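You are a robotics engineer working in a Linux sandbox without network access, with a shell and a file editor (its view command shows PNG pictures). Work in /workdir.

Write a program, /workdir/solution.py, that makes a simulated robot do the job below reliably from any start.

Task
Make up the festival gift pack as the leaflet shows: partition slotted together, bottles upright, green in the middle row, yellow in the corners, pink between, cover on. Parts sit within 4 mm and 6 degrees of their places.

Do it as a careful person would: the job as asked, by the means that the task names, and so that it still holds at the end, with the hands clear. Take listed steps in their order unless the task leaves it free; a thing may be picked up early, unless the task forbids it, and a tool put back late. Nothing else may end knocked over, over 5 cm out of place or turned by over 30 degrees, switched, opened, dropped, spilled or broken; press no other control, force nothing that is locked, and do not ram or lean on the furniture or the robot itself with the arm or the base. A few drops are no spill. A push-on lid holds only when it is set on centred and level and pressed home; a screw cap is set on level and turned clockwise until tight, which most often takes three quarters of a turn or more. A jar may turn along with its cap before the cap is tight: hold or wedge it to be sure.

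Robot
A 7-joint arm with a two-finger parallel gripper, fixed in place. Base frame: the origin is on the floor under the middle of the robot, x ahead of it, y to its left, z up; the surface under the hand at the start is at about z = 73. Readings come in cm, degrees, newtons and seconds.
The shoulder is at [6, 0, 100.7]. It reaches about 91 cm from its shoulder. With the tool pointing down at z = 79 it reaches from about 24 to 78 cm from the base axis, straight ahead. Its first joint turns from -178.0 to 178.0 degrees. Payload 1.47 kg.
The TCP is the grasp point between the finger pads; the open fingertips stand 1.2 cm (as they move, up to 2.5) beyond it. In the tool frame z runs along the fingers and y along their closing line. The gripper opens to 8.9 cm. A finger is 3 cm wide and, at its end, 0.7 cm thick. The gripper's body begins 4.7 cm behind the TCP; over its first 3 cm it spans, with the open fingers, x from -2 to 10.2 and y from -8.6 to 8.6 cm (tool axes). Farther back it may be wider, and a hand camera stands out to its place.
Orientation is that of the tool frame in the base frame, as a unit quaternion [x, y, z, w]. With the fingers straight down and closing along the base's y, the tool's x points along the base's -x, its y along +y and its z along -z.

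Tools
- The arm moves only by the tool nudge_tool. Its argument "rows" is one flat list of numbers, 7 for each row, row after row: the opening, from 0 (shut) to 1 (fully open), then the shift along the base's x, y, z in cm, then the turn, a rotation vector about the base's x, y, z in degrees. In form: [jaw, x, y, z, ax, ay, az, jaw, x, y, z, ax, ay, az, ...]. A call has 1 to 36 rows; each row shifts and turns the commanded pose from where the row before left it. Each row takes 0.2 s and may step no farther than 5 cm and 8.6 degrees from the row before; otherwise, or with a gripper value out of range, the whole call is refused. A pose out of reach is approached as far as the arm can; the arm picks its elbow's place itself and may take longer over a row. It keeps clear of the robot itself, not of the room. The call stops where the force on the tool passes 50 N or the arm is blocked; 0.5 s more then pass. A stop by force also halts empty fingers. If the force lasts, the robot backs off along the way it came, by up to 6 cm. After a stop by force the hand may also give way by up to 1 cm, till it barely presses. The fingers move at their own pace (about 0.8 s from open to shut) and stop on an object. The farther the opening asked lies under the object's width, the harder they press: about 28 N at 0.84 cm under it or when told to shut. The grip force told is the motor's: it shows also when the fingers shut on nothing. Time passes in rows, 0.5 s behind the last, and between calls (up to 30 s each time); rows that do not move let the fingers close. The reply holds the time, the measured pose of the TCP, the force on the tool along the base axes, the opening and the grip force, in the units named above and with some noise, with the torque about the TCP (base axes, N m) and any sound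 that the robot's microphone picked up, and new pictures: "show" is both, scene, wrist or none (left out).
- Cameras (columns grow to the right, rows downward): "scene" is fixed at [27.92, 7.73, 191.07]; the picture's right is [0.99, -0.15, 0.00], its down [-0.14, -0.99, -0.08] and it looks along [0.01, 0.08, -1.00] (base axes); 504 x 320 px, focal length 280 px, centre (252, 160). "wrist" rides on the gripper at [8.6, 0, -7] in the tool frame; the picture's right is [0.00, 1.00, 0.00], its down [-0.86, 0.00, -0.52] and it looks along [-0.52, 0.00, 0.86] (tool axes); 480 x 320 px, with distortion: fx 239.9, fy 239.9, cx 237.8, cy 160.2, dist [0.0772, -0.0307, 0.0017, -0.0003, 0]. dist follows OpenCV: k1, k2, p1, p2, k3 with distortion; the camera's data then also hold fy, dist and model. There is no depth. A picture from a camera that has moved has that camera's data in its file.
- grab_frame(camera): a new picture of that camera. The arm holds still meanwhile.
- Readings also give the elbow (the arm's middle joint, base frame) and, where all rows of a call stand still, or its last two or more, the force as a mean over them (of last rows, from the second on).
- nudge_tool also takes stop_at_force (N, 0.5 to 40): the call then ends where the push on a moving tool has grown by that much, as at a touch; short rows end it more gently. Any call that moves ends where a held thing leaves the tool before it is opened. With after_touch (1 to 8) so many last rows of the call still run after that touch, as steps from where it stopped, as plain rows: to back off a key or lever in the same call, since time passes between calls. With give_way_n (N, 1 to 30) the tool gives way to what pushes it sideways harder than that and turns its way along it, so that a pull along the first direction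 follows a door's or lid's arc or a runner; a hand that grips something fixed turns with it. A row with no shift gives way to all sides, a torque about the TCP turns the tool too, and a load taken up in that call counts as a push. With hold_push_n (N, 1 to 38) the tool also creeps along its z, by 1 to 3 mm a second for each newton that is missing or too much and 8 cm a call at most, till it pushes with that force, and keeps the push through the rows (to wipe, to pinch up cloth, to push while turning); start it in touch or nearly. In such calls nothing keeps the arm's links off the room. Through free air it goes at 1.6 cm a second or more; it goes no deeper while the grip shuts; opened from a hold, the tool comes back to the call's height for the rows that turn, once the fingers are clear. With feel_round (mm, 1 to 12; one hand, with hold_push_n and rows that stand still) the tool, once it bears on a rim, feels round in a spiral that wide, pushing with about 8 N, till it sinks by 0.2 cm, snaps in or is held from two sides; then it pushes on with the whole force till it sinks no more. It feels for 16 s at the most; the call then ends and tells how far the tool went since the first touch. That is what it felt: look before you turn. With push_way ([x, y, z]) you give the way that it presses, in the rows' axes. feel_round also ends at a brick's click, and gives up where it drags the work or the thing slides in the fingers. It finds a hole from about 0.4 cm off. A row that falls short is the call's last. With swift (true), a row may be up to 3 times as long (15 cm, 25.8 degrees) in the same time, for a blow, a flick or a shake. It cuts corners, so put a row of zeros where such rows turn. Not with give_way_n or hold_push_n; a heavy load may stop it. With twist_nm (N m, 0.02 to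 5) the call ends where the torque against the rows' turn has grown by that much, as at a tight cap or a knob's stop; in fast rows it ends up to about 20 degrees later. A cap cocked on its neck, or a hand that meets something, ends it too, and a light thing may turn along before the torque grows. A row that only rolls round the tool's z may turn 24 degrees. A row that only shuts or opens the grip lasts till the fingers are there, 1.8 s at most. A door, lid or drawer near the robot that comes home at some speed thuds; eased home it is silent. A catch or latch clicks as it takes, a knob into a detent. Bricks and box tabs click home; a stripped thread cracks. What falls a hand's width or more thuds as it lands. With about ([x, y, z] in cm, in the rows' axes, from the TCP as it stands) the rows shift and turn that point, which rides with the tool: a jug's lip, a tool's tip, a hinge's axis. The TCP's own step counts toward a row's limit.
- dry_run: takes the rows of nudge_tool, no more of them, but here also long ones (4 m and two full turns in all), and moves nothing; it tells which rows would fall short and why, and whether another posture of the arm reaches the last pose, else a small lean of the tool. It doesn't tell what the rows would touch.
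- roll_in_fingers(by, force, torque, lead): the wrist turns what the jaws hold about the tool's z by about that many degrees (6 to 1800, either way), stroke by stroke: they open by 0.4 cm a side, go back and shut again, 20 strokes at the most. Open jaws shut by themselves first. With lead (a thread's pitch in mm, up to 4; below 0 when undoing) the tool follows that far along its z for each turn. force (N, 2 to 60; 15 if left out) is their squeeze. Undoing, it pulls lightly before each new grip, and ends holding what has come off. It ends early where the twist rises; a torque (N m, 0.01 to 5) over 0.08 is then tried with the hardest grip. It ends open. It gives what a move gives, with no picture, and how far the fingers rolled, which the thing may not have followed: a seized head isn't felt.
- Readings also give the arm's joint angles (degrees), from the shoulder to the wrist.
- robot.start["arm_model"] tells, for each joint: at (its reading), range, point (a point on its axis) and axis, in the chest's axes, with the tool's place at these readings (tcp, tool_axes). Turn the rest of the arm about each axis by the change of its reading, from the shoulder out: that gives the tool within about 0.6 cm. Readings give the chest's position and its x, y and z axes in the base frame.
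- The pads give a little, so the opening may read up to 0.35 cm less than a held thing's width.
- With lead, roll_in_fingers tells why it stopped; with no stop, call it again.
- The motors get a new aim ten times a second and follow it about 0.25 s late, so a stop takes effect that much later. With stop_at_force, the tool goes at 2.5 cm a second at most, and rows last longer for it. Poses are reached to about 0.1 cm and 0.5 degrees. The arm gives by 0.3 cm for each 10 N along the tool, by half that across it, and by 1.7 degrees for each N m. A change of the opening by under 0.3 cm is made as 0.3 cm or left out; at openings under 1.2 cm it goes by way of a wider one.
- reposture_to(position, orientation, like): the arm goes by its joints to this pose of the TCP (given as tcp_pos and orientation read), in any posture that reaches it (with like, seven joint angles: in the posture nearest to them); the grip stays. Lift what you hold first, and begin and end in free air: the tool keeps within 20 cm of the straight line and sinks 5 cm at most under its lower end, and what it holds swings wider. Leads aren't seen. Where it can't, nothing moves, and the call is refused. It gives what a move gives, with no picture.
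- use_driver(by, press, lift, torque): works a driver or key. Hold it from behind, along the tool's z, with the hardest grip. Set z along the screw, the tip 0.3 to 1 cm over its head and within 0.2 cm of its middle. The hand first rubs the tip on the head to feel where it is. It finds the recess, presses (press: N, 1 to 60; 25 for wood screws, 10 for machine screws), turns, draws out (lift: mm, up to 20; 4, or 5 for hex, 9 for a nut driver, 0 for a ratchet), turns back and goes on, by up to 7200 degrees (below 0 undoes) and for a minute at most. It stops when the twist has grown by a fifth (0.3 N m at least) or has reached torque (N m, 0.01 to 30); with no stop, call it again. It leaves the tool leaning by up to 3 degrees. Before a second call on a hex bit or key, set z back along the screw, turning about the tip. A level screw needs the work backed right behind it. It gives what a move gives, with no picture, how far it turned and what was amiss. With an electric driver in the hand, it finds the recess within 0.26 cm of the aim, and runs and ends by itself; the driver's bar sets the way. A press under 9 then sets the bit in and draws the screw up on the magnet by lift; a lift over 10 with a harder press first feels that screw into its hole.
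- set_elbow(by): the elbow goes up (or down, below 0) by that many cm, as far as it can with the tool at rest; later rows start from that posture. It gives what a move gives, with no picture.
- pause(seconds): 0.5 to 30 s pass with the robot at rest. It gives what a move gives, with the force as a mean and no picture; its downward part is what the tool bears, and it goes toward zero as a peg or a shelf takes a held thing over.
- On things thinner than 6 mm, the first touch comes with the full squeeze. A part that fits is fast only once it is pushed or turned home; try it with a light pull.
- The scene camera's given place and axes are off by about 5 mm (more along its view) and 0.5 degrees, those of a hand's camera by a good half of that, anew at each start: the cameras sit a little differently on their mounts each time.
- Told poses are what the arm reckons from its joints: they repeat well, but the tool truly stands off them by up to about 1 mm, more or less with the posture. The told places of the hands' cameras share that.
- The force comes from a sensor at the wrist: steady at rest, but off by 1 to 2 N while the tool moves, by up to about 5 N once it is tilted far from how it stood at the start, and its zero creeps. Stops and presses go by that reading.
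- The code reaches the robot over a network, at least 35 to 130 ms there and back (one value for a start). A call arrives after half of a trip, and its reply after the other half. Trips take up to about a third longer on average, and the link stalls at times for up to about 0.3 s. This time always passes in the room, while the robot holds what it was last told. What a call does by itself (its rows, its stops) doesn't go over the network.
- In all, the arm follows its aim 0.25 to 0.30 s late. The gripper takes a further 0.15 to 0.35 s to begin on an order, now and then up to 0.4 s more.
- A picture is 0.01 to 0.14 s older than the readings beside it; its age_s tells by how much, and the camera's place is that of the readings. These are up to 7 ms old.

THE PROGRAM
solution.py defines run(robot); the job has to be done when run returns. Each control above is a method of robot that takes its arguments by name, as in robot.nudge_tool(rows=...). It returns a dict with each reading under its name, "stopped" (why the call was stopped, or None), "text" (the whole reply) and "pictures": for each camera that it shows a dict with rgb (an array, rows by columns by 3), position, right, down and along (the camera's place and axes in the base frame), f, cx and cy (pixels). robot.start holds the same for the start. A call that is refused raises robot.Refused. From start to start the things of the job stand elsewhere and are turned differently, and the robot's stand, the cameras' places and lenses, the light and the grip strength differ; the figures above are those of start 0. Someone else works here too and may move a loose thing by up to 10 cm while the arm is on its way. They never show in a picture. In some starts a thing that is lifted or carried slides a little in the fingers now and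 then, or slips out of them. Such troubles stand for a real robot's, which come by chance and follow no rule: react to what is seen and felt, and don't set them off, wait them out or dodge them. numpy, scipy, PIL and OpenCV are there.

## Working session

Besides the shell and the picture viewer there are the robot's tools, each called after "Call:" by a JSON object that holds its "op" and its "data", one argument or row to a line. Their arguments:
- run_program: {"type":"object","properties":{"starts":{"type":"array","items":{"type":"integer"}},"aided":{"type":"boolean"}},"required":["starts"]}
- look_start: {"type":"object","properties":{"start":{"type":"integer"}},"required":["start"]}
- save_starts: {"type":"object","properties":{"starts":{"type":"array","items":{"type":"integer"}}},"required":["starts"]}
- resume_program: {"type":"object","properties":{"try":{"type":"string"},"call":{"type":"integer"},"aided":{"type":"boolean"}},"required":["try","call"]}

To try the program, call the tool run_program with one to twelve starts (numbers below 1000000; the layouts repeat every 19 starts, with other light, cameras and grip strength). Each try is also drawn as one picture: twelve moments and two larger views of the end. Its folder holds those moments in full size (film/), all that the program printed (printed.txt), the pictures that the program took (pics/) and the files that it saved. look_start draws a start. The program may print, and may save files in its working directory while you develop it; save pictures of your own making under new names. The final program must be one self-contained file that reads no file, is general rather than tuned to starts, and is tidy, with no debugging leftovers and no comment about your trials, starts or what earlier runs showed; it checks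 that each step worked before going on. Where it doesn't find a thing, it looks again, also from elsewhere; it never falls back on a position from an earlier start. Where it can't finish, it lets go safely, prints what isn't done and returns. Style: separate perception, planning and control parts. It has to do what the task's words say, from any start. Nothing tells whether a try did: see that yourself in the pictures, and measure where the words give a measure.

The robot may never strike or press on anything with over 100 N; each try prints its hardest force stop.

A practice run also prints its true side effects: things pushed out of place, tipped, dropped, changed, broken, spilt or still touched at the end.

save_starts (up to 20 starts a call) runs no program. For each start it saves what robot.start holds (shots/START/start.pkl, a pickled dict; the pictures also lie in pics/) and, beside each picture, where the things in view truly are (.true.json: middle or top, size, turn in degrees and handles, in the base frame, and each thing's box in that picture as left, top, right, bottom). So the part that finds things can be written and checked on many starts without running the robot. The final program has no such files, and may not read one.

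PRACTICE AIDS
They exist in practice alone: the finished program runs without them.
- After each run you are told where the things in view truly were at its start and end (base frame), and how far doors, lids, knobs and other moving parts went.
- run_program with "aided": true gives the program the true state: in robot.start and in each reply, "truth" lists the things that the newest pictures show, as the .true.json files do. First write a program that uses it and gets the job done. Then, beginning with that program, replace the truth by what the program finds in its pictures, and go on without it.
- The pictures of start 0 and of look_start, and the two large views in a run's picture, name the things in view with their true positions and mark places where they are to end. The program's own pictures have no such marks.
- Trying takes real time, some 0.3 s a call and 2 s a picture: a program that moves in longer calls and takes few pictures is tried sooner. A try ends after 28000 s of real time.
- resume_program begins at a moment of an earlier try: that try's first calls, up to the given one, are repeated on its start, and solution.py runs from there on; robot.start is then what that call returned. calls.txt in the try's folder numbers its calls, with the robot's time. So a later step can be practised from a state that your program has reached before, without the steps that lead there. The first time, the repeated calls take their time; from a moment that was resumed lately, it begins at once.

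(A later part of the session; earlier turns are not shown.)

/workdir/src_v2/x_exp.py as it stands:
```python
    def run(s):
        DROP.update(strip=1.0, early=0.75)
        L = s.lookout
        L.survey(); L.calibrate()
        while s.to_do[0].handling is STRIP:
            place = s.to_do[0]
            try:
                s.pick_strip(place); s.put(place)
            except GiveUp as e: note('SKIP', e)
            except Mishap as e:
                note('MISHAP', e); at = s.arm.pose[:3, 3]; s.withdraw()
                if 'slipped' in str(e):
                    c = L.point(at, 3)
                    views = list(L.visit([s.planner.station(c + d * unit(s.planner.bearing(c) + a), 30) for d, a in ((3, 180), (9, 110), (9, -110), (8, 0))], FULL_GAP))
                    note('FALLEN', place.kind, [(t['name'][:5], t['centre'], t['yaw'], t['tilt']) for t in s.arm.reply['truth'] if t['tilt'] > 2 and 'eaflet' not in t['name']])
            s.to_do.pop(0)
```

```bash
cd /workdir && cat src/d_ctl.py
```

```text
# =============================================================================
# Control: the arm
# =============================================================================
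class Mishap(Exception):
    """A step went wrong in a way that another attempt may mend."""


class OutOfReach(Mishap):
    """The arm fell short of its aim."""


class GiveUp(Exception):
    """The job can't be carried on."""


@dataclass
class Load:
    """The part in the fingers."""
    handling: Handling
    held: np.ndarray            # its pose in the tool's frame
    way: list                   # the tool's poses by which it came from where it waited


class Arm:
    """Moves the tool along paths and keeps the latest readings."""

    def __init__(self, robot, camera, planner):
        self.robot, self.camera, self.planner = robot, camera, planner
        self.reply = robot.start
        self.aim = self.pose    # the pose that the arm was last told to hold
        self.opening = self.gap
        self.load = None

    @property
    def pose(self):
        return tool_pose(self.reply)

    @property
    def gap(self):
        return self.reply['finger_gap']

    @property
    def force(self):
        return np.array(self.reply.get('mean force', self.reply['wrist_force']), float)

    def follow(self, path, opening=None, rest=0, look=False, **options):
        """Runs through a path's poses, then stands for rest rows. Tells whether it touched nothing."""
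        if opening is not None:
            self.opening = opening
        path = list(path) + [path[-1]] * rest
        while path:
            rows = self.next_rows(path)
            if look and not path:
                options['show'] = 'wrist'
            self.reply = self.robot.nudge_tool(rows=rows, **options)
            self.take_stock(settled=rest >= 2 and not path)
            if self.reply['stopped']:
                if 'stop_at_force' in options:
                    return False
                raise Mishap(f"the arm was stopped: {self.reply['stopped']}")
        return True

    def next_rows(self, path):
        """Takes as much off the front of a path as one call can run, and moves the aim there."""
        rows = []
        while path and len(rows) < 36:
            steps = steady(self.aim, path[0], 4.9)
            turn = (rotation_of(steps[0]) * rotation_of(self.aim).inv()).as_rotvec(degrees=True)
            rows.append([min(1.0, self.opening / FULL_GAP), *(steps[0][:3, 3] - self.aim[:3, 3]), *turn])
            self.aim = steps[0]
            if len(steps) == 1:
                path.pop(0)
        return [float(value) for row in rows for value in row]

    def take_stock(self, settled):
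        """Brings the aim into line with the readings, and notices if the load is gone."""
        length, turn = separation(self.aim, self.pose)
        if turn > (0.6 if settled else 2.0):
            self.aim = self.pose
        elif self.reply['stopped'] or length > (0.13 if settled else 0.8):
            note('resync', length) if not self.reply['stopped'] else None
            self.aim = frame(self.pose[:3, 3], turn=rotation_of(self.aim))
        if self.load and self.gap < self.load.handling.width / 2:
            self.load = None
            raise Mishap('the part slipped out of the fingers')
        if length > 1.5 and not self.reply['stopped']:
            raise OutOfReach('the arm fell short of its aim')

    def glide(self, goal, pace=2.5, **options):
        self.follow(straight(self.aim, goal, pace), **options)

    def swing(self, goal, pace=2.8, **options):
        self.follow(self.planner.swing(self.aim, goal, pace), **options)

    def rise(self, z):
        """Goes up to a height: straight at first, then as the arm's reach allows."""
        if self.aim[2, 3] < z - 0.5:
            free = raised(self.aim, min(6.0, z - self.aim[2, 3]))
            self.follow(straight(self.aim, free, 1.5) + straight(free, self.planner.within_reach(at_least(free, z)), 2.5))

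    def travel(self, goal):
        """Takes the empty hand through free air, and brings the elbow back up."""
        try:
            self.reply = self.robot.reposture_to(position=goal[:3, 3].tolist(),
                                                 orientation=rotation_of(goal).as_quat().tolist(),
                                                 like=self.planner.posture(goal).tolist())
        except self.robot.Refused:
            self.swing(goal)
        else:
            self.aim = goal
            self.take_stock(settled=False)

    def view_from(self, pose, opening=None):
        self.swing(pose, 2.2 if self.load else 2.8, opening=opening, rest=2, look=True)
        return self.view()

    def view(self):
        """What the wrist camera showed at the end of the last move."""
        return View(self.camera, self.reply)

    def touches(self, goal, force, pace=0.4):
        """Creeps toward a goal. Tells whether it met something on the way."""
        return not self.follow(steady(self.aim, goal, pace), stop_at_force=force)

    def creep(self, goal):
        """Creeps to a goal, trying once more after a touch. Tells whether it got there, or very nearly."""
        return any(not self.touches(goal, 5.0) or separation(self.pose, goal)[0] < 0.7 for _ in range(2))

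    def lower_into(self, seat, slide):
        """Lowers the load till it stands, at most slide over the seat, and presses it home. Tells whether it could."""
        tare, below = self.force, raised(seat, -0.5)
        for _ in range(8):
            top = at_least(below, self.aim[2, 3])
            near = raised(below, min(top[2, 3] - below[2, 3], 0.9))
            if self.follow([top] + steady(top, near, 0.35) + steady(near, below, 0.15), stop_at_force=3.5):
                return False
            note('down', self.pose[:3, 3] - seat[:3, 3])
            if self.pose[2, 3] - seat[2, 3] < slide:
                return self.press(raised(below, -0.2), tare)
            if not self.ease_past(tare):
                return False
            below[:2, 3] = self.aim[:2, 3]
        return False

    def press(self, goal, tare):
        """Presses the load down lightly, and eases off again. Tells whether it was borne."""
        if self.touches(goal, 7.0, 0.15):
            return True
        borne = self.force[2] - tare[2] > 3.0
        self.follow([raised(self.aim, self.pose[2, 3] - self.aim[2, 3])])
        return borne

    def ease_past(self, tare):
        """Presses lightly on what the load has caught on and yields sideways. Tells whether it came free."""
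        step = np.array([0, 0, -0.12])
        for _ in range(7):
            self.follow([shifted(self.aim, step)], rest=3)
            push = self.force - tare
            note('  press', self.pose[:3, 3], push, self.reply['torque'])
            if step[2] < 0 and push[2] < 0.7 and np.linalg.norm(push[:2]) < 1.0:
                return True
            step = np.r_[np.clip(0.06 * push[:2], -0.1, 0.1), -0.12 if push[2] < 2.8 else 0.0 if push[2] < 4.0 else 0.08]
        return False

    def let_go(self):
        opening, self.load = self.load.handling.opening, None
        try:
            self.follow([self.aim], opening, rest=3)
        except Mishap:          # a stop halts the fingers too
            self.follow([self.aim], opening, rest=3)


# =============================================================================
# Control: looking for things
# =============================================================================
class Lookout:
    """Takes the camera about and keeps track of where things are."""

    def __init__(self, arm, places):
        self.arm, self.camera, self.planner = arm, arm.camera, arm.planner
        self.cells = [place for place in places if place.handling is BOTTLE]
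        self.table = TABLE_Z
        self.base = self.rack = self.cover = self.crate = None
        self.waiting = []       # (colour, pose) of the bottles that aren't packed yet
        self.packed = {}        # for each cell that holds its bottle, the bottle's pose in the base's frame

    def point(self, position, height):
        return np.array([*position[:2], self.table + height])

    def fly_over(self, pose):
        """Takes the empty hand over the top of everything till it is above a pose."""
        self.arm.rise(self.table + TRAVEL_HEIGHT)
        self.arm.travel(self.planner.within_reach(at_least(pose, self.table + TRAVEL_HEIGHT)))

    def go_to(self, pose, opening):
        self.fly_over(pose)
        self.arm.swing(pose, opening=opening, rest=2)

    def visit(self, stations, opening=None):
        """Takes the empty hand to each station, and yields the views."""
        self.fly_over(stations[0])
        for station in stations:
            try:
                yield self.arm.view_from(station, opening)
            except OutOfReach:
                yield self.arm.view_from(self.arm.aim)

    def survey(self):
        """Looks along the table till it has seen the base, the cover, the strips and the bottles."""
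        self.arm.rise(self.table + 39)
        views, caps, racks = [], [], []
        for bearing in (40, 0, 80, -40, 20, 60, 120, -20, 100):
            station = self.planner.station(self.planner.around(bearing, 56, self.table), 54)
            view, = self.visit([station], FULL_GAP)
            views.append(view)
            self.camera.balance([seen.raw for seen in views])
            if self.base is None and (found := find_base(view, self.table + BASE_HEIGHT)):
                self.base = found.pose
            if self.cover is None and (found := find_cover(view, self.table + BOARD + COVER_HEIGHT)):
                self.cover = found.pose
            if found := find_rack(view, self.table + BOARD + STRIP_HEIGHT):
                racks.append(found)
            caps += [f.pose[:3, 3] for _, f in find_caps([view], *view.footprint(self.table + BOARD + BOTTLE_HEIGHT))]
            if len(views) >= 3 and self.base is not None and self.cover is not None and racks and len(caps) >= 10:
                self.rack, self.crate = max(racks, key=lambda rack: rack[0])[1], np.median(caps, 0)
                return
        raise GiveUp('not all of the parts could be found')

    def calibrate(self):
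        """Learns the camera's true seat and the table's height from the empty base."""
        for _ in range(3):
            centre, stations = self.base[:3, 3], []
            for twist, lean, distance, aside in ((0, 0, 33, 0), (80, 0, 33, 7), (80, 29, 29, -7), (0, 29, 27, 0),
                                                 (-80, 29, 29, 7), (-80, 0, 33, -7), (0, 15, 34, 9)):
                heading = self.planner.homeward(centre) + twist
                stations.append(self.planner.station(centre + aside * unit(heading + 90), distance, heading, lean))
            found = calibrate(self.camera, list(self.visit(stations)), self.base)
            note('calibrated', self.camera.correction, found)
            if found.holds(0.85):
                self.base, self.table = found.pose, found.pose[2, 3] - BASE_HEIGHT
                return
            self.camera.correction = np.zeros(6)
            self.seek_base()
        raise GiveUp('the base could not be measured')

    # ---- the base ------------------------------------------------------------
    def fit_base(self, views, guess):
        """The base's fit near a guess, allowing for all that is known to hide it."""
        load = self.arm.load
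        through_cover = load is not None and load.handling is COVER
        for view in views:
            view.bottles = [pose for _, pose in self.waiting]
            if through_cover:
                view.cover = view.tool @ load.held
            elif load and load.handling is BOTTLE:
                view.bottles.append(view.tool @ load.held)
        caps = self.packed.values()
        shape = CapShape([cap[:3, 3] for cap in caps]) if through_cover else BaseShape(caps)
        found = fit(views, shape, guess, (0.5, 0.5, 0, 0, 0, 2))
        note('base', found)
        return found

    def update_base(self, views):
        """Measures the base where it was, or wherever else the last view shows it. Tells whether it could."""
        def sure(candidate):
            return candidate.holds(0.5, 30) and candidate.doubt[:2].max() < 0.04

        found = self.fit_base(views, self.base)
        if not sure(found) and (elsewhere := find_base(views[-1], self.base[2, 3], yaw_of(self.base), self.packed.values())):
            found = self.fit_base(views[-1:], raised(elsewhere.pose, self.base[2, 3] - elsewhere.pose[2, 3]))
        if sure(found):
            self.base = found.pose
        return sure(found)

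    def seek_base(self):
        stations = self.planner.stations_round(self.base[:3, 3], 34)
        if not any(self.update_base([view]) for view in self.visit(stations, FULL_GAP)):
            raise GiveUp('the base could not be found again')

    def in_base(self, pose):
        return (np.abs(transform(inverse(self.base), pose[:3, 3])[:2]) < LIP_HALF).all()

    # ---- the parts that wait -------------------------------------------------
    def seek_strip(self, kind):
        """The pose of the strip of a kind that is to be taken next."""
        centre = self.point(self.rack[:3, 3], BOARD + STRIP_HEIGHT)
        heading = yaw_of(nearest_way_round(self.rack, self.planner.homeward(centre)))
        for k, view in enumerate(self.visit(self.planner.stations_round(centre, 24, heading), FULL_GAP)):
            half, turn = (6, 6) if k == 0 else (14, 30)
            strips = [pose for found, pose in find_strips(view, frame(centre, heading), (half, half), turn)
                      if found == kind and not self.in_base(pose)]
            note('strips', strips)
            for pose in sorted(strips, key=lambda pose: -apart(pose, self.cover)):
                close = self.arm.view_from(self.planner.station(pose[:3, 3], 21, yaw_of(pose)))
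                found = fit([close], StripShape(kind), pose, (0.5, 0.5, 0, 0, 0, 2), (0.3, 0.15))
                note('strip', found)
                if found.holds(0.4):
                    return found.pose
        raise Mishap(f'no {kind} strip stands in the rack')

    def seek_fallen_strip(self, kind, count, placed):
        """The pose of a strip that has fallen; None if count of its kind stand in the rack, or if none is found."""
        rack, base = self.rack[:3, 3], self.base[:3, 3]
        known = None
        for spot in (rack, (rack + base) / 2, base):
            views = list(self.visit(self.planner.stations_aslant(self.point(spot, 4)), FULL_GAP))
            guesses = [pose for score, pose in find_fallen_strips(views, kind, self.table) if score > 0.3]
            if known is None:
                standing, askew = sort_rack(views, frame(self.point(rack, BOARD + STRIP_HEIGHT), yaw_of(self.rack)))
                note('standing', count, standing)
                if sum(other == kind for other, _ in standing) >= count:
                    return None
                known = [pose for _, pose in standing] + [self.base @ place.pose for place in placed]
< truncated lines 314-355 >
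...zip(*stations) for station in pair], FULL_GAP):
            for height in heights:
                if found := find_cover(view, self.table + height):
                    note('cover', found)
                    self.cover = found.pose
                    return self.cover
        raise GiveUp('the cover could not be found again')

    # ---- the parts that were put in ------------------------------------------
    def inspect(self, place):
        """Looks at a place from two sides, and if need be from two more. Tells whether its part sits in it."""
        for distance, aside, turn in ((24, 5, 90), (28, 7, 45)):
            seat = self.base @ place.pose
            centre = seat[:3, 3] - 4 * unit(self.planner.bearing(seat[:3, 3]))
            stations = [self.planner.station(centre + side * aside * unit(yaw_of(seat) + turn), distance) for side in (1, -1)]
            views = list(self.visit(stations, FULL_GAP))
            if place.handling is not COVER and not self.update_base(views):
                self.seek_base()
            elif place in self.review_cells(views) if place.handling is BOTTLE else self.shows(views, place):
                return True
        return False

    def review_cells(self, views):
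        """Measures the bottles that the views show in cells of their colour, and returns those cells."""
        caps = find_caps(views, self.base @ frame((0, 0, BOTTLE_HEIGHT - BASE_DEPTH)), np.add(LIP_HALF, 1))
        seen = {cell: inverse(self.base) @ found.pose for colour, found in caps for cell in self.cells
                if colour == cell.kind and separation(self.base @ cell.pose, found.pose)[0] < 0.8}
        note('cells', len(seen), len(self.packed), [(self.cells.index(c), (p - c.pose)[:3, 3]) for c, p in seen.items()])
        self.packed.update(seen)
        return seen

    def off_centre(self):
        """The cells whose bottles stand too far from their middles."""
        return [cell for cell, pose in self.packed.items() if apart(pose, cell.pose) > 0.25]

    def shows(self, views, place):
        """Whether the views show a strip or the cover in its place."""
        seat = self.base @ place.pose
        if place.handling is STRIP:
            found = fit(views, StripShape(place.kind), seat, (0, 0.3, 0.3, 0, 0, 1), (0.3, 0.15))
        else:
            found = fit(views, CoverShape, seat, (0.3, 0.3, 0.5, 2, 2, 2))
        length, turn = separation(seat, found.pose)
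        note('inspect', place.kind, found.support, (inverse(seat) @ found.pose)[:3, 3], turn)
        return found.holds() and length < 0.4 and turn < 2.0


# =============================================================================
# Control: the job
# =============================================================================
class Job:
    """Fills the leaflet's places one by one."""

    def __init__(self, robot):
        camera = Camera(robot.start)
        self.planner = Planner(robot.start, camera)
        self.arm = Arm(robot, camera, self.planner)
        self.places = leaflet()
        self.to_do = list(self.places)
        self.lookout = Lookout(self.arm, self.places)

    def run(self):
        self.lookout.survey()
        self.lookout.calibrate()
        self.lookout.seek_cover()
        while self.to_do:
            if self.to_do[0] not in self.lookout.packed:
                self.fill(self.to_do[0])
                self.tidy()
            self.to_do.pop(0)

    def fill(self, place):
        pick = self.pick_strip if place.handling is STRIP else self.pick_bottle if place.handling is BOTTLE else self.pick_cover
        for failures in range(6):
            with self.attempt(place):
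                if not (failures and place.handling is STRIP and self.pick_fallen_strip(place)):
                    pick(place)
                self.put(place)
            if self.lookout.inspect(place):
                return
            self.lookout.waiting = []
        raise GiveUp(f'the {place.name} could not be put in its place')

    def tidy(self):
        """Centres the bottles that have shifted in their cells."""
        for _ in range(2):
            for cell in self.lookout.off_centre():
                with self.attempt(cell):
                    self.centre_bottle(cell)
                self.lookout.inspect(cell)

    @contextlib.contextmanager
    def attempt(self, place):
        try:
            yield
        except Mishap as mishap:
            print(f'{place.name}: {mishap}')
            note('MISHAP', mishap)
            self.withdraw()

    # ---- picking -------------------------------------------------------------
    def pick_strip(self, place):
        lookout = self.lookout
        part, grip = self.planner.strip_grip(lookout.seek_strip(place.kind), (1.7, 1.15), place, lookout.base, lookout.cover)
        view = self.arm.view_from(grip.entry(part, 5.6), grip.opening)
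        found = fit([view], StripShape(place.kind), part, (0, 0.3, 0, 0, 0, 0), (0.3, 0.15))
        note('strip hover', grip.lean, grip.depth, roll_of(grip.askew), grip.askew[1, 3], grip.along, found)
        if not found.holds(0.5):
            raise Mishap('the strip is no longer where it was')
        self.take(found.pose, grip, place)

    def pick_fallen_strip(self, place):
        """Takes up a strip of the place's kind that has fallen. Tells whether there was one."""
        arm, lookout = self.arm, self.lookout
        cover = lookout.seek_cover()
        placed = [other for other in self.places if other not in self.to_do]
        part = lookout.seek_fallen_strip(place.kind, sum(other.kind == place.kind for other in self.to_do), placed)
        if part is None:
            return False
        if abs(roll_of(part)) > 130:
            raise GiveUp('a strip has fallen upside down')
        depth = 0.85
        if abs(roll_of(part)) > 60:
            part, depth = self.lay_on_cover(part), 1.4
        part, grip = self.planner.strip_grip(part, [depth], place, lookout.base, cover)
        note('raising', part, roll_of(part), grip.turn, grip.lean, grip.along, grip.opening, roll_of(grip.askew), clearance(grip.entry(part), grip.opening, cover))
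        lookout.go_to(grip.entry(part, 10), grip.opening)
        if not arm.creep(grip.entry(part)):
            note('edge stop', (inverse(grip.entry(part)) @ arm.pose)[:3, 3])
            if separation(arm.pose, grip.entry(part))[0] < depth + 0.5:
                arm.follow(steady(arm.aim, frame((*grip.pose(part)[:2, 3], arm.aim[2, 3]), turn=rotation_of(arm.aim)), 0.25), hold_push_n=3.0)
                note('edge dragged', (inverse(grip.pose(part)) @ arm.pose)[:3, 3])
            raise Mishap('the fingers could not get round the fallen strip')
        self.take(part, grip, place)
        return True

    def lay_on_cover(self, part):
        """Takes a lying strip by its edges and lays it where the fingers can get round it. Returns its new pose."""
        arm, lookout = self.arm, self.lookout
        to_face = frame((0, 0, -STRIP_HEIGHT / 2)) @ rolled(-math.copysign(90, roll_of(part)))
        rest = self.planner.rest_on_cover(lookout.cover)
        rest = rest if roll_of(rest) * roll_of(part) > 0 else rest @ frame(yaw=180)
        grip = self.planner.edge_grip(part @ to_face, rest @ to_face)
        start = grip.pose(part @ to_face)
        lookout.go_to(grip.entry(part @ to_face, 12), grip.opening)
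        if not arm.creep(grip.entry(part @ to_face, 0.8)):
            raise Mishap('there is no room for the fingers round the fallen strip')
        touched = arm.touches(grip.entry(part @ to_face, -1.4), 3.0, 0.15)
        note('edge touch', touched, (inverse(start) @ arm.pose)[:3, 3], arm.reply['torque'], arm.force)
        start = arm.aim
        arm.follow([start], 0.0, rest=4)
        note('edges', arm.gap, arm.force)
        if abs(arm.gap - STRIP_HEIGHT) > 0.5:
            arm.follow([start], FLAT_STRIP.opening, rest=3)
            raise Mishap('the fingers did not get hold of the fallen strip')
        held = inverse(arm.pose) @ part
        held[1, 3] -= transform(held, (0, 0, -STRIP_HEIGHT / 2))[1]
        clear = at_least(start, lookout.table + CARRY_HEIGHT + 4)
        arm.load = Load(FLAT_STRIP, held, [start, clear, clear, clear])
        arm.glide(clear, 1.2)
        seat = rest @ inverse(held)
        arm.swing(at_least(seat, clear[2, 3]), 2.0, rest=2)
        if not arm.touches(raised(seat, -0.6), 3.0, 0.25):
            raise Mishap('the cover is no longer where it was')
        note('laid', (arm.pose - seat)[:3, 3])
        arm.let_go()
        return rest

    def pick_bottle(self, place):
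        self.take(*self.approach_bottle(self.lookout.next_bottle(place.kind), place), place)

    def approach_bottle(self, part, place):
        """Brings the open fingers over a bottle's cap. Returns its exact pose and the grip for it."""
        grip = self.planner.bottle_grip(part, place, self.lookout.base)
        stations = [shifted(grip.pose(part), 5 * unit(yaw_of(grip.pose(part))) + [0, 0, 11]), raised(grip.pose(part), 3.9)]
        views = list(self.lookout.visit(stations, BOTTLE.opening))
        found = fit_cap(views, part)
        note('cap', grip.lean, found)
        if not found.holds() or place.kind not in [colour_at(view, found.pose) for view in views]:
            raise Mishap('the bottle is no longer where it was')
        return found.pose, grip

    def pick_cover(self, place):
        part = self.lookout.seek_cover()
        grip = self.planner.cover_grip(part, place, self.lookout.base)
        view = self.arm.view_from(raised(grip.pose(part), 4.5), COVER.opening)
        found = fit([view], CoverShape, part, (0.3, 0.3, 0.3, 0, 0, 1))
        note('cover hover', grip.lean, found)
        if not found.holds():
            raise Mishap('the cover is no longer where it was')
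        self.take(found.pose, grip, place)

    def take(self, part, grip, place):
        """Grasps a part and lifts it to the carrying height."""
        way = self.planner.way_out(grip, part, place, self.lookout.base)
        self.grasp(part, grip, place.handling, way)
        self.arm.follow([pose for start, end, pace in zip(way, way[1:], (1.2, 2.0, 2.0)) for pose in straight(start, end, pace)])

    def grasp(self, part, grip, handling, way):
        """Shuts the fingers on a part from just above it."""
        arm = self.arm
        if not (arm.creep(grip.entry(part)) and arm.creep(way[0])):
            raise Mishap('the fingers met something on their way down')
        arm.follow([arm.aim], 0.0, rest=5)
        note('gripped', arm.gap, (inverse(arm.pose) @ part)[:3, 3])
        if not 0.5 * handling.width < arm.gap < 1.1 * handling.width + 0.2:
            arm.follow([arm.aim], handling.opening, rest=3)
            raise Mishap('the fingers did not get hold of the part')
        held = inverse(arm.pose) @ part
        held[1, 3] = 0.0        # the fingers centre what they hold
        arm.load = Load(handling, held, way)

    # ---- placing -------------------------------------------------------------
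    def put(self, place):
        """Sets the load into its place; where it jams, the base is measured anew and the aim varied."""
        arm, lookout = self.arm, self.lookout
        turn, _ = self.planner.way_round(place, lookout.base, arm.load.held)

        def seat(x=0.0, y=0.0):
            return lookout.base @ place.pose @ frame((x, y, 0), turn) @ inverse(arm.load.held)

        for offset in ((0, 0), (0, 0), (0.13, 0), (-0.13, 0), (0, 0.15), (0, -0.15)):
            stations = self.planner.stations_over_base(raised(seat(), place.drop), lookout.base)
            if not any(lookout.update_base([self.look_past_load(station)]) for station in stations):
                raise Mishap('the base is no longer where it was')
            over = raised(seat(*offset), place.drop)
            arm.swing(over, 2.0, rest=2)
            if arm.touches(raised(seat(*offset), place.handling.entry + 1.6), 5.0, 0.5):
                raise Mishap('something is in the way over the pack')
            if arm.lower_into(seat(*offset), place.handling.slide):
                note('home', True, (arm.pose - seat())[:3, 3])
                arm.let_go()
                return
            note('AGAIN')
            arm.rise(over[2, 3])
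        raise Mishap('the part does not go into its place')

    def centre_bottle(self, cell):
        """Lifts a packed bottle a little and sets it down in the middle of its cell."""
        arm = self.arm
        part, grip = self.approach_bottle(self.lookout.base @ self.lookout.packed[cell], cell)
        start = grip.pose(part)
        self.grasp(part, grip, BOTTLE, [start] + [raised(start, 0.8)] * 3)
        seat = shifted(start, (self.lookout.base @ cell.pose)[:3, 3] - transform(arm.pose, arm.load.held[:3, 3]))
        note('CENTRE', (seat - start)[:3, 3])
        arm.follow(straight(arm.aim, raised(start, 0.8), 0.4) + straight(raised(start, 0.8), raised(seat, 0.8), 0.2))
        if not arm.lower_into(seat, BOTTLE.slide):
            raise Mishap('the bottle does not settle in its cell')
        arm.let_go()

    def look_past_load(self, station):
        """The view from a station. If the cover is held, the view also tells how it now sits in the fingers."""
        view, load = self.arm.view_from(station), self.arm.load
        if load.handling is COVER:
            found = fit([view], CoverShape, view.tool @ load.held, (0.3, 0.3, 1, 1, 1, 3))
            note('in hand', found.support, (inverse(view.tool @ load.held) @ found.pose)[:3, 3], separation(view.tool @ load.held, found.pose)[1])
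            if found.holds():
                load.held = inverse(view.tool) @ found.pose
        return view

    # ---- when something went wrong -------------------------------------------
    def withdraw(self):
        """Puts back what the hand holds, if anything, and takes the hand up into free air."""
        arm = self.arm
        try:
            if arm.load:
                start, lifted, clear, inner = arm.load.way
                arm.rise(inner[2, 3])
                arm.swing(inner, 2.0)
                arm.follow(straight(inner, clear, 2.0) + straight(clear, lifted, 2.0))
                arm.touches(raised(start, -0.3), 4.0)
        except Mishap as mishap:
            print(f'While putting a part back: {mishap}')
            if arm.load:
                arm.touches(raised(arm.aim, self.lookout.table + 3 - arm.aim[2, 3]), 4.0)
        if arm.load:
            arm.let_go()
        arm.rise(self.lookout.table + TRAVEL_HEIGHT)


def run(robot):
    job = Job(robot)
    try:
        job.run()
    except (GiveUp, Mishap, robot.Refused) as trouble:
        print(f'Stopped: {trouble}.')
        print('Not put in place:', ', '.join(place.name for place in job.to_do))
        with contextlib.suppress(Mishap, robot.Refused):
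            job.withdraw()
    else:
        print('The gift pack is made up.')
```

```bash
cd /workdir && cat src/b_stray.py src/z_dev.py src/y_drop.py src/x_exp.py; cat t52.py
```

```text
# =============================================================================
# Perception: finding a strip that has fallen, whichever way it lies
# =============================================================================
def likeness(colour, other, scale=0.4):
    return 1 / (1 + ((colour - other) ** 2).sum(-1) / scale ** 2)


class CardMap:
    """A view's colours, and how much each of its pixels looks like the strips' card."""

    def __init__(self, view):
        image = cv2.GaussianBlur(view.rgb, (0, 0), 0.7)
        red, green, blue = np.moveaxis(cv2.blur(image, (3, 3)) + 0.01, -1, 0)
        card = np.clip(1.8 - np.hypot((green / red - 0.865) / 0.04, (blue / red - 0.67) / 0.09), 0, 1)
        self.view, self.eye = view, view.eye[:3, 3]
        self.layers = np.dstack([np.log(image + 0.03), card, view.clear_pixels()]).astype(np.float32)

    def at(self, points):
        """The colour at each point of a table of points, how like card it is, and whether it is in sight."""
        parts = np.array_split(self.view.project(points).astype(np.float32), len(points) // 30000 + 1)
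        values = np.vstack([cv2.remap(self.layers, uv, None, cv2.INTER_LINEAR) for uv in parts])
        return values[..., :3], values[..., 3] * values[..., 4], values[..., 4]

    def borders(self, inside, outside, own=None):
        """For pairs of points, how clearly the first is on card, of a strip's own colour, and the second off it."""
        (colour, card, _), (other, _, seen) = self.at(inside), self.at(outside)
        return card * seen * (1 - likeness(colour, other, 0.15)) * (1 if own is None else likeness(colour, own))

    def segments(self):
        """The straight edges beside card, as pairs of lines of sight."""
        red, _, blue, _, _ = np.moveaxis(self.layers, -1, 0)
        images = [np.clip(image, 0, 255).astype(np.uint8) for image in (255 + 110 * red, 50 + 300 * (red - blue))]
        ends = np.vstack([cv2.createLineSegmentDetector().detect(image)[0] for image in images]).reshape(-1, 2, 2)
        near = cv2.dilate(self.layers[..., 3], np.ones((5, 5), np.uint8)) * self.layers[..., 4]
        return self.view.rays(ends[(np.linalg.norm(ends[:, 0] - ends[:, 1], axis=1) > 16) & (sample(near, ends.mean(1)) > 0.5)])


def line_scores(maps, lines):
    """How well the views bear out that card ends at each of some lines in space."""
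    along = lines[:, 1] - lines[:, 0]
    points = lines[:, :1] + np.linspace(0.1, 0.9, 6)[:, None] * along[:, None]
    scores = []
    for seen in maps:
        aside = 0.15 * normalised(np.cross(along, lines[:, 0] - seen.eye))[:, None]
        scores.append(np.max([seen.borders(points - side * aside, points + side * aside).mean(1) for side in (1, -1)], 0))
    return np.sort(scores, 0)[1:].mean(0)


def card_lines(maps, table):
    """The straight edges of card over the table, as pairs of points."""
    segments = [seen.segments() for seen in maps]
    planes = np.vstack([np.c_[np.cross(rays[:, 0], rays[:, 1]), -np.cross(rays[:, 0], rays[:, 1]) @ seen.eye]
                        for seen, rays in zip(maps, segments)])
    best = []
    for seen, rays in ((seen, rays) for seen, own in zip(maps, segments) for rays in own):
        lines = seen.eye - (planes @ np.r_[seen.eye, 1] / (rays @ planes[:, :3].T + 1e-12)).T[..., None] * rays
        along = lines[:, 1] - lines[:, 0]
        length = np.linalg.norm(along, axis=1)
        lines = lines[(np.abs(lines[..., 2] - table - 6) < 6.5).all(1) & (length < 21.5) & (np.abs(along[:, 2]) < 0.6 * length)]
        if len(lines):
            scores = line_scores(maps, lines)
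            best.append((scores.max() * np.linalg.norm(rays[0] - rays[1]) ** 0.5, lines[scores.argmax()]))
    kept = []
    for _, line in sorted(best, key=lambda entry: -entry[0]):
        if all(np.linalg.norm(np.cross(line - a, normalised(b - a)), axis=1).max() > 0.45 for a, b in kept):
            kept.append(line)
    return kept[:80]


def strips_along(line, kind, table):
    """All poses of a strip over the table that have the line on one of their long edges."""
    along = normalised(line[1] - line[0])
    across = normalised(np.cross([0, 0, 1], along))
    pose = frame(line.mean(0), turn=Rotation.from_matrix(np.column_stack([along, across, np.cross(along, across)])))
    room = max(0.0, STRIP_LENGTH[kind] - np.linalg.norm(line[1] - line[0])) / 2 + 0.3
    moves = small_moves(np.array([(x, 0, 0, roll, 0, 0) for x in np.arange(-room, room, 0.35) for roll in range(-120, 121, 12)]))
    poses = np.vstack([pose @ moves, pose @ moves @ frame((0, 0, STRIP_HEIGHT))])
    return poses[np.minimum(poses[:, 2, 3], poses[:, 2, 3] - STRIP_HEIGHT * poses[:, 2, 2]) > table - 0.5]


def face_outline(kind):
    """Points round a strip's face with their outward normals, as groups: top, bottom, ends and slots."""
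    half, slots = STRIP_LENGTH[kind] / 2, STRIP_SLOTS[kind]
    xs = [x for x in np.linspace(0.8 - half, half - 0.8, 10) if all(abs(x - slot) > 0.6 for slot, _ in slots)]
    groups = [[((x, 0, 3 * side), (0, 0, side)) for x in xs] for side in (1, -1)]
    groups.append([((side * half, 0, z), (side, 0, 0)) for side in (1, -1) for z in (-2, -0.7, 0.7, 2)])
    groups.append([((x - side * 0.23, 0, z + dz), (side, 0, 0)) for x, z in slots for side in (1, -1) for dz in (-0.9, 0, 0.9)])
    return [(np.array(group)[:, 0] - [0, 0, STRIP_HEIGHT / 2], np.array(group)[:, 1]) for group in groups]


def strip_scores(maps, kind, poses, margin):
    """How well the views bear out each pose: a plain face of card that ends within a margin of the outline."""
    axes, scores = poses[:, :3, :3].transpose(0, 2, 1), []
    outline = face_outline(kind)
    within = np.vstack([outline[0][0] - [0, 0, depth] for depth in (0.7, 2.0, 3.3)])
    for seen in maps:
        facing = np.sign(((seen.eye - poses[:, :3, 3]) * axes[:, 1]).sum(1, keepdims=True))
        face = (poses[:, :3, 3] + facing * axes[:, 1] * STRIP_THICKNESS / 2)[:, None]
        colour, card, _ = seen.at(face + within @ axes)
        own = np.median(colour, 1, keepdims=True)
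        groups = [seen.borders(*(face + (points + side * margin * normals) @ axes for side in (-1, 1)), own).mean(1)
                  for points, normals in outline]
        scores.append(np.sqrt(groups).mean(0) ** 2 * (card * likeness(colour, own)).mean(1))
    return np.sort(scores, 0)[-3:].mean(0)


def polish_strip(maps, kind, pose):
    """The best pose near a guess, by a random search that narrows down, as (score, pose)."""
    middle, random = frame((0, 0, -STRIP_HEIGHT / 2)), np.random.default_rng(0)
    mean, spread = np.zeros(6), np.diag([0.4, 0.4, 0.4, 10, 2.5, 2.5]) ** 2
    for margin in np.linspace(0.35, 0.18, 8):
        moves = random.multivariate_normal(mean, spread, 250)
        best = moves[np.argsort(strip_scores(maps, kind, pose @ middle @ small_moves(moves) @ inverse(middle), margin))[-20:]]
        mean, spread = best.mean(0), 0.3 * spread + 0.8 * np.cov(best.T)
    pose = pose @ middle @ small_move(mean) @ inverse(middle)
    return strip_scores(maps, kind, pose[None], 0.25)[0], pose


def find_fallen_strips(views, kind, table):
    """The likeliest poses of a strip in several views, as (score, pose), best first."""
    maps = [CardMap(view) for view in views]
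    poses = np.vstack([np.zeros((0, 4, 4))] + [strips_along(line, kind, table) for line in card_lines(maps, table)])
    if not len(poses):
        return []
    scores, found = strip_scores(maps, kind, poses, 0.3), []
    middles = poses[:, :3, 3] - poses[:, :3, 2] * STRIP_HEIGHT / 2
    for _ in range(10):
        best = scores.argmax()
        found.append(polish_strip(maps, kind, poses[best]))
        scores[(np.linalg.norm(middles - middles[best], axis=1) < 1.5) & (poses[:, :3, 2] @ poses[best, :3, 2] > 0.8)] = 0
    return sorted(found, key=lambda entry: -entry[0])


def measure_strip(views, kind, guess):
    """The exact pose of a fallen strip, or None. One that is more or less upright shows its upper edge best."""
    score, pose = polish_strip([CardMap(view) for view in views], kind, guess)
    edge = fit(views, StripShape(kind), pose, (0, 0.2, 0.3, 0, 1, 1), (0.3, 0.15))
    note('measured', score, roll_of(pose), transform(pose, (0, 0, -3)), pose, edge)
    if abs(roll_of(pose)) < 45 and score > 0.15 and edge.holds():
        return edge.pose
    return pose if score > 0.4 else None


def sort_rack(views, rack):
    """The strips that stand properly in the rack and those that stand askew, each as (kind, pose)."""
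    standing, askew = [], []
    for kind, pose in find_strips(views[0], rack, (6, 6), 6):
        found = fit(views, StripShape(kind), pose, (0, 0.3, 0.5, 0, 2, 2), (0.5, 0.3, 0.15))
        note('rack', kind, found)
        level = abs(found.pose[2, 3] - rack[2, 3]) < 0.35 and tilt_of(found.pose) < 2.0
        (standing if found.holds() and level else askew).append((kind, found.pose))
    return standing, askew


def shares_edge(pose, other):
    """Whether either long edge of a strip lies on the upper edge of another."""
    ends = transform(inverse(other) @ pose, [[(x, 0, z) for x in (-6, 6)] for z in (0, -STRIP_HEIGHT)])
    return bool((np.linalg.norm(ends[..., 1:], axis=2) < 0.5).all(1).any())




# ---- development wrapper ----
import pickle, traceback
np.set_printoptions(suppress=True, linewidth=220, precision=2)
_LOG = []; _CALLS = []
def _fmt(w):
    if isinstance(w, Fit):
        return f"[{w.pose[:3,3]} yaw {yaw_of(w.pose):.1f} tilt {tilt_of(w.pose):.1f} sup {w.support:.2f} n {w.matches} sd {np.round(w.doubt,3)}]"
    if isinstance(w, np.ndarray) and w.shape == (4, 4):
        return f"<{w[:3,3]} yaw {yaw_of(w):.1f} tilt {tilt_of(w):.1f}>"
    if isinstance(w, (float, np.floating)): return f"{w:.2f}"
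    if isinstance(w, (list, tuple)): return '(' + ' '.join(_fmt(x) for x in w) + ')'
    return str(w)
def note(*words):
    _LOG.append(f"#{len(_CALLS)} " + ' '.join(_fmt(w) for w in words))
class _Spy:
    def __init__(s, robot): s._r = robot; s.start = robot.start; s.Refused = robot.Refused
    def __getattr__(s, name):
        f = getattr(s._r, name)
        def g(**k):
            try: r = f(**k)
            except s.Refused as e:
                _LOG.append(f"   REFUSED {name} {e}"); raise
            _CALLS.append((name, k, r))
            extra = [l for l in r['text'].split('\n') if l.split(':')[0] not in ('time_s','tcp_pos','orientation','wrist_force','torque','finger_gap','gripper_force','joint angles','elbow','chest position','chest axes','mean force',"joints allow a turn about the tool's z of")]
            extra=[e for e in extra if 'changed by as much' not in e and 'stops so far' not in e]
            if extra or r['stopped'] and 'changed by as much' not in r['stopped']: _LOG.append(f"   #{len(_CALLS)} t={r['time_s']} {r['tcp_pos']} gap {r['finger_gap']} stop={(r['stopped'] or '')[:60]} {[e[:150] for e in extra if not e.startswith('stopped in row')]}")
            return r
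        return g
_run = run
def run(robot):
    try: _run(_Spy(robot))
    except Exception: 
        _LOG.append(traceback.format_exc()); print(traceback.format_exc()[-600:])
    open('log.txt', 'w').write('\n'.join(_LOG) + '\n')
    pickle.dump(robot.start, open('start.pkl', 'wb'))
    for k in range(0, len(_CALLS), 100): pickle.dump(_CALLS[k:k + 100], open(f'calls{k // 100:02d}.pkl', 'wb'))


# ---- development: drops parts on purpose, by opening the fingers ----
import random
DROP = dict(strip=1.0, bottle=0.6, cover=1.0, early=0.4, skip=True)
class _Dropper:
    def __init__(s, robot):
        s._r = robot; s.start = robot.start; s.Refused = robot.Refused; s.left = None; s.job = None; s.done = set()
        s.rnd = random.Random(int(abs(sum(robot.start['tcp_pos'])) * 100) + SEED); s.load = None
    def __getattr__(s, name): return getattr(s._r, name)
    def nudge_tool(s, rows, **k):
        load = s.job.arm.load
        if load is not s.load:
            s.load = load; s.left = None
            key = len(s.job.to_do)
            if load and key not in s.done:
                s.done.add(key)
                kind = 'strip' if load.handling is STRIP else 'bottle' if load.handling is BOTTLE else 'cover'
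                if s.rnd.random() < DROP[kind]:
                    s.left = s.rnd.choice([3, 4, 4, 5, 6]) if s.rnd.random() < DROP['early'] * (kind == 'strip') else s.rnd.randrange(7, 30)
        R = np.array(rows).reshape(-1, 7)
        if s.left is None or not load: return s._r.nudge_tool(rows=rows, **k)
        if s.left >= len(R):
            s.left -= len(R); return s._r.nudge_tool(rows=rows, **k)
        R = R[:s.left + 3].copy(); R[s.left:, 0] = (load.handling.width + 0.45) / FULL_GAP
        R = np.vstack([R, [R[-1, 0], 0, 0, 0, 0, 0, 0]]); n = s.left; s.left = None
        s._r.nudge_tool(rows=R.ravel().tolist())
        r = dict(s._r.nudge_tool(rows=[0.0] * 7)); r['stopped'] = 'dropped on purpose'
        note('DROPPED', n, r['tcp_pos'])
        return r
_Job = Job
class Job(_Job):
    def __init__(s, robot):
        d = _Dropper(robot); super().__init__(d); d.job = s
    def run(s):
        DROP.update(strip=1.0, early=0.6)
        L = s.lookout
        L.survey(); L.calibrate(); L.seek_cover()
        while s.to_do[0].handling is STRIP:
            s.fill(s.to_do[0]); s.to_do.pop(0)
    def pick_fallen_strip(s, place):
        note('TRUTH', [(t['name'][:5], t['centre'], t['yaw'], t['tilt']) for t in s.arm.reply['truth'] if t['tilt'] > 4.5 and 'eaflet' not in t['name']])
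        return super().pick_fallen_strip(place)
from L import *
import time
R=Run('021_start8'); pl=Planner(R.start,R.cam)
cover=frame((61.3,47.9,82.8),78.3); n=unit(-11.7)
for gap,roll,z,depths in ((2.0,0,79.8,(1.7,1.15)),(1.65,0,79.8,(1.7,1.15)),(2.35,0,79.8,(1.7,1.15)),(4.3,0,79.8,(1.7,1.15)),(3.9,0,79.8,(1.7,1.15)),(1.8,30,80.6,[.85]),(0.15,20,81.2,[.85]),(2,3,80.9,[.85]),(-2.2+4.4,-90,82.95,[1.4])):
    t=time.time()
    part=frame(cover[:3,3]-(8.8+gap)*n+[0,0,z-82.8],78.3)@rolled(roll); u,g=pl.strip_grip(part,depths,leaflet()[0],frame((56.9,15.6,79),-16),cover)
    print(gap,roll,f'{time.time()-t:.1f}s',round(roll_of(u)),g.turn,g.lean,g.depth,round(g.opening,2),g.along,round(roll_of(g.askew)),g.askew[:3,3],round(clearance(g.entry(u),g.opening,cover),2),round(clearance(g.pose(u),g.opening,cover),2))
```

```bash
cd /workdir && sed -n 305,362p src/d_ctl.py; python t52.py; grep -n "def strip_grip" -A22 src_v2/c_plan.py; ls runs | tail -30
```

```text
        for spot in (rack, (rack + base) / 2, base):
            views = list(self.visit(self.planner.stations_aslant(self.point(spot, 4)), FULL_GAP))
            guesses = [pose for score, pose in find_fallen_strips(views, kind, self.table) if score > 0.3]
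            if known is None:
                standing, askew = sort_rack(views, frame(self.point(rack, BOARD + STRIP_HEIGHT), yaw_of(self.rack)))
                note('standing', count, standing)
                if sum(other == kind for other, _ in standing) >= count:
                    return None
                known = [pose for _, pose in standing] + [self.base @ place.pose for place in placed]
                guesses += [pose for other, pose in askew if other == kind]
            note('fallen', guesses)
            for pose in [pose for pose in guesses if not any(shares_edge(pose, other) for other in known)][:3]:
                middle = transform(pose, (0, 0, -STRIP_HEIGHT / 2))
                heading = self.planner.homeward(middle) + wrap(yaw_along(pose) - self.planner.homeward(middle), 180)
                pose = measure_strip(list(self.visit(self.planner.stations_aslant(middle, heading))), kind, pose)
                if pose is not None:
                    return pose
        return None

    def count_bottles(self):
        """Lists the bottles that aren't packed, looking from more sides while some are missing."""
        centre = self.point(self.crate, BOARD + BOTTLE_HEIGHT)
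        stations = self.planner.stations_round(centre - 6 * unit(self.planner.bearing(centre)), 37)
        views, self.waiting = [], []
        for view in self.visit(stations, FULL_GAP):
            views.append(view)
            if len(views) < 3:
                continue
            for colour, found in find_caps(views[-3:], frame(centre), (32, 32)):
                known = [pose for _, pose in self.waiting] + [self.base @ pose for pose in self.packed.values()]
                if all(apart(found.pose, pose) > 2.5 for pose in known):
                    self.waiting.append((colour, found.pose))
            note('bottles', [(c, p[:3, 3]) for c, p in self.waiting])
            if len(self.waiting) + len(self.packed) >= BOTTLE_COUNT:
                break

    def next_bottle(self, colour):
        """Strikes the bottle of a colour that is nearest to the base off the list, and returns its pose."""
        if all(other != colour for other, _ in self.waiting):
            self.count_bottles()
        choices = [k for k, (other, _) in enumerate(self.waiting) if other == colour]
        if not choices:
            raise GiveUp(f'no upright {colour} bottle could be found')
        return self.waiting.pop(min(choices, key=lambda k: apart(self.waiting[k][1], self.base)))[1]

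    def seek_cover(self):
        """The cover's pose, whether it still waits or lies on the pack."""
        heights = (BOARD + COVER_HEIGHT, BASE_HEIGHT - LEDGE_DEPTH + COVER_HEIGHT)
        stations = [self.planner.stations_round(self.point(pose[:3, 3], height), 26)
                    for pose, height in zip((self.cover, self.base), heights)]
        for view in self.visit([station for pair in zip(*stations) for station in pair], FULL_GAP):
            for height in heights:
                if found := find_cover(view, self.table + height):
                    note('cover', found)
                    self.cover = found.pose
                    return self.cover
        raise GiveUp('the cover could not be found again')

2.0 0 0.2s 0 180 0 1.15 1.09 0 -7 [ 0.    0.17 -0.02] 0.05 -0.27
1.65 0 0.2s 0 180 0 1.7 0.95 0 0 [0.   0.61 0.  ] -0.19 -0.56
2.35 0 0.3s 0 180 0 1.7 1.16 0 -7 [ 0.    0.1  -0.01] 0.2 -0.2
4.3 0 0.2s 0 180 0 1.7 0.95 0 0 [0. 0. 0.] 0.73 0.73
3.9 0 0.2s 0 180 0 1.7 0.95 0 0 [0. 0. 0.] 0.55 0.55
1.8 30 0.1s 0 180 0 0.85 1.96 0 -20 [ 0.   -2.36 -1.04] 0.04 2.07
0.15 20 0.1s 0 180 8 0.85 1.26 0 0 [ 0.    0.02 -0.36] -0.06 -0.06
2 3 0.1s 0 180 0 0.85 1.33 0 -21 [ 0.   -0.14 -0.08] 0.09 -0.01
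2.2 -90 0.1s -45 180 0 1.4 2.35 0 0 [-0.    3.54 -1.76] 1.02 2.04
241:    def strip_grip(self, part, place, base, cover):
242-        """Next to the cover's wall, the fingers go less deep and keep to the far side."""
243-        beside = transform(inverse(cover), part[:3, 3])[1]
244-        depth, aside = (1.15, 0.15) if abs(beside) - COVER_HALF[1] < 3.2 else (1.7, 0.0)
245-        return self.easiest([Grip(yaw_of(part) + turn, lean, depth, cover[:3, 1] * math.copysign(aside, beside))
246-                             for turn in (0, 180) for lean in range(-24, 25, 8)], part, place, base)
247-
248-    def bottle_grip(self, part, place, base):
249-        return self.easiest([Grip(self.homeward(part[:3, 3]), lean, 1.9) for lean in range(0, 31, 6)], part, place, base)
250-
251-    def cover_grip(self, part, place, base):
252-        """The fingers meet two of the knob's ten lobes and stay just off the top."""
253-        return self.easiest([Grip(yaw_of(part) + turn, lean, -0.45 - FINGER_HALF_WIDTH * math.sin(math.radians(lean)))
254-                             for turn in range(0, 360, 36) for lean in range(0, 37, 6)], part, place, base)
255-
256-    def way_out(self, grip, part, place, base):
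257-        """The corners of the way from a grip up to the carrying height; the wide cover also comes in, past the leaflet."""
258-        start = grip.pose(part)
259-        lifted = raised(shifted(start, grip.aside), place.handling.lift)
260-        clear = self.within_reach(at_least(lifted, start[2, 3] + (base @ place.pose)[2, 3] + place.drop - part[2, 3]))
261-        position = clear[:3, 3]
262-        inward = max(0.0, self.radius(position) - self.radius(base[:3, 3]) - 4) if place.handling is COVER else 0.0
263-        return [start, lifted, clear, shifted(clear, -inward * unit(self.bearing(position)))]
018_start23
018_start24
018_start25
019_start21
019_start23
019_start26
019_start27
019_start28
019_start29
019_start30
019_start31
019_start32
019_start33
019_start34
019_start35
020_start0
020_start1
020_start2
020_start3
020_start4
020_start5
020_start7
020_start8
021_start0
021_start2
021_start5
021_start8
022_start2
022_start5
022_start8
```

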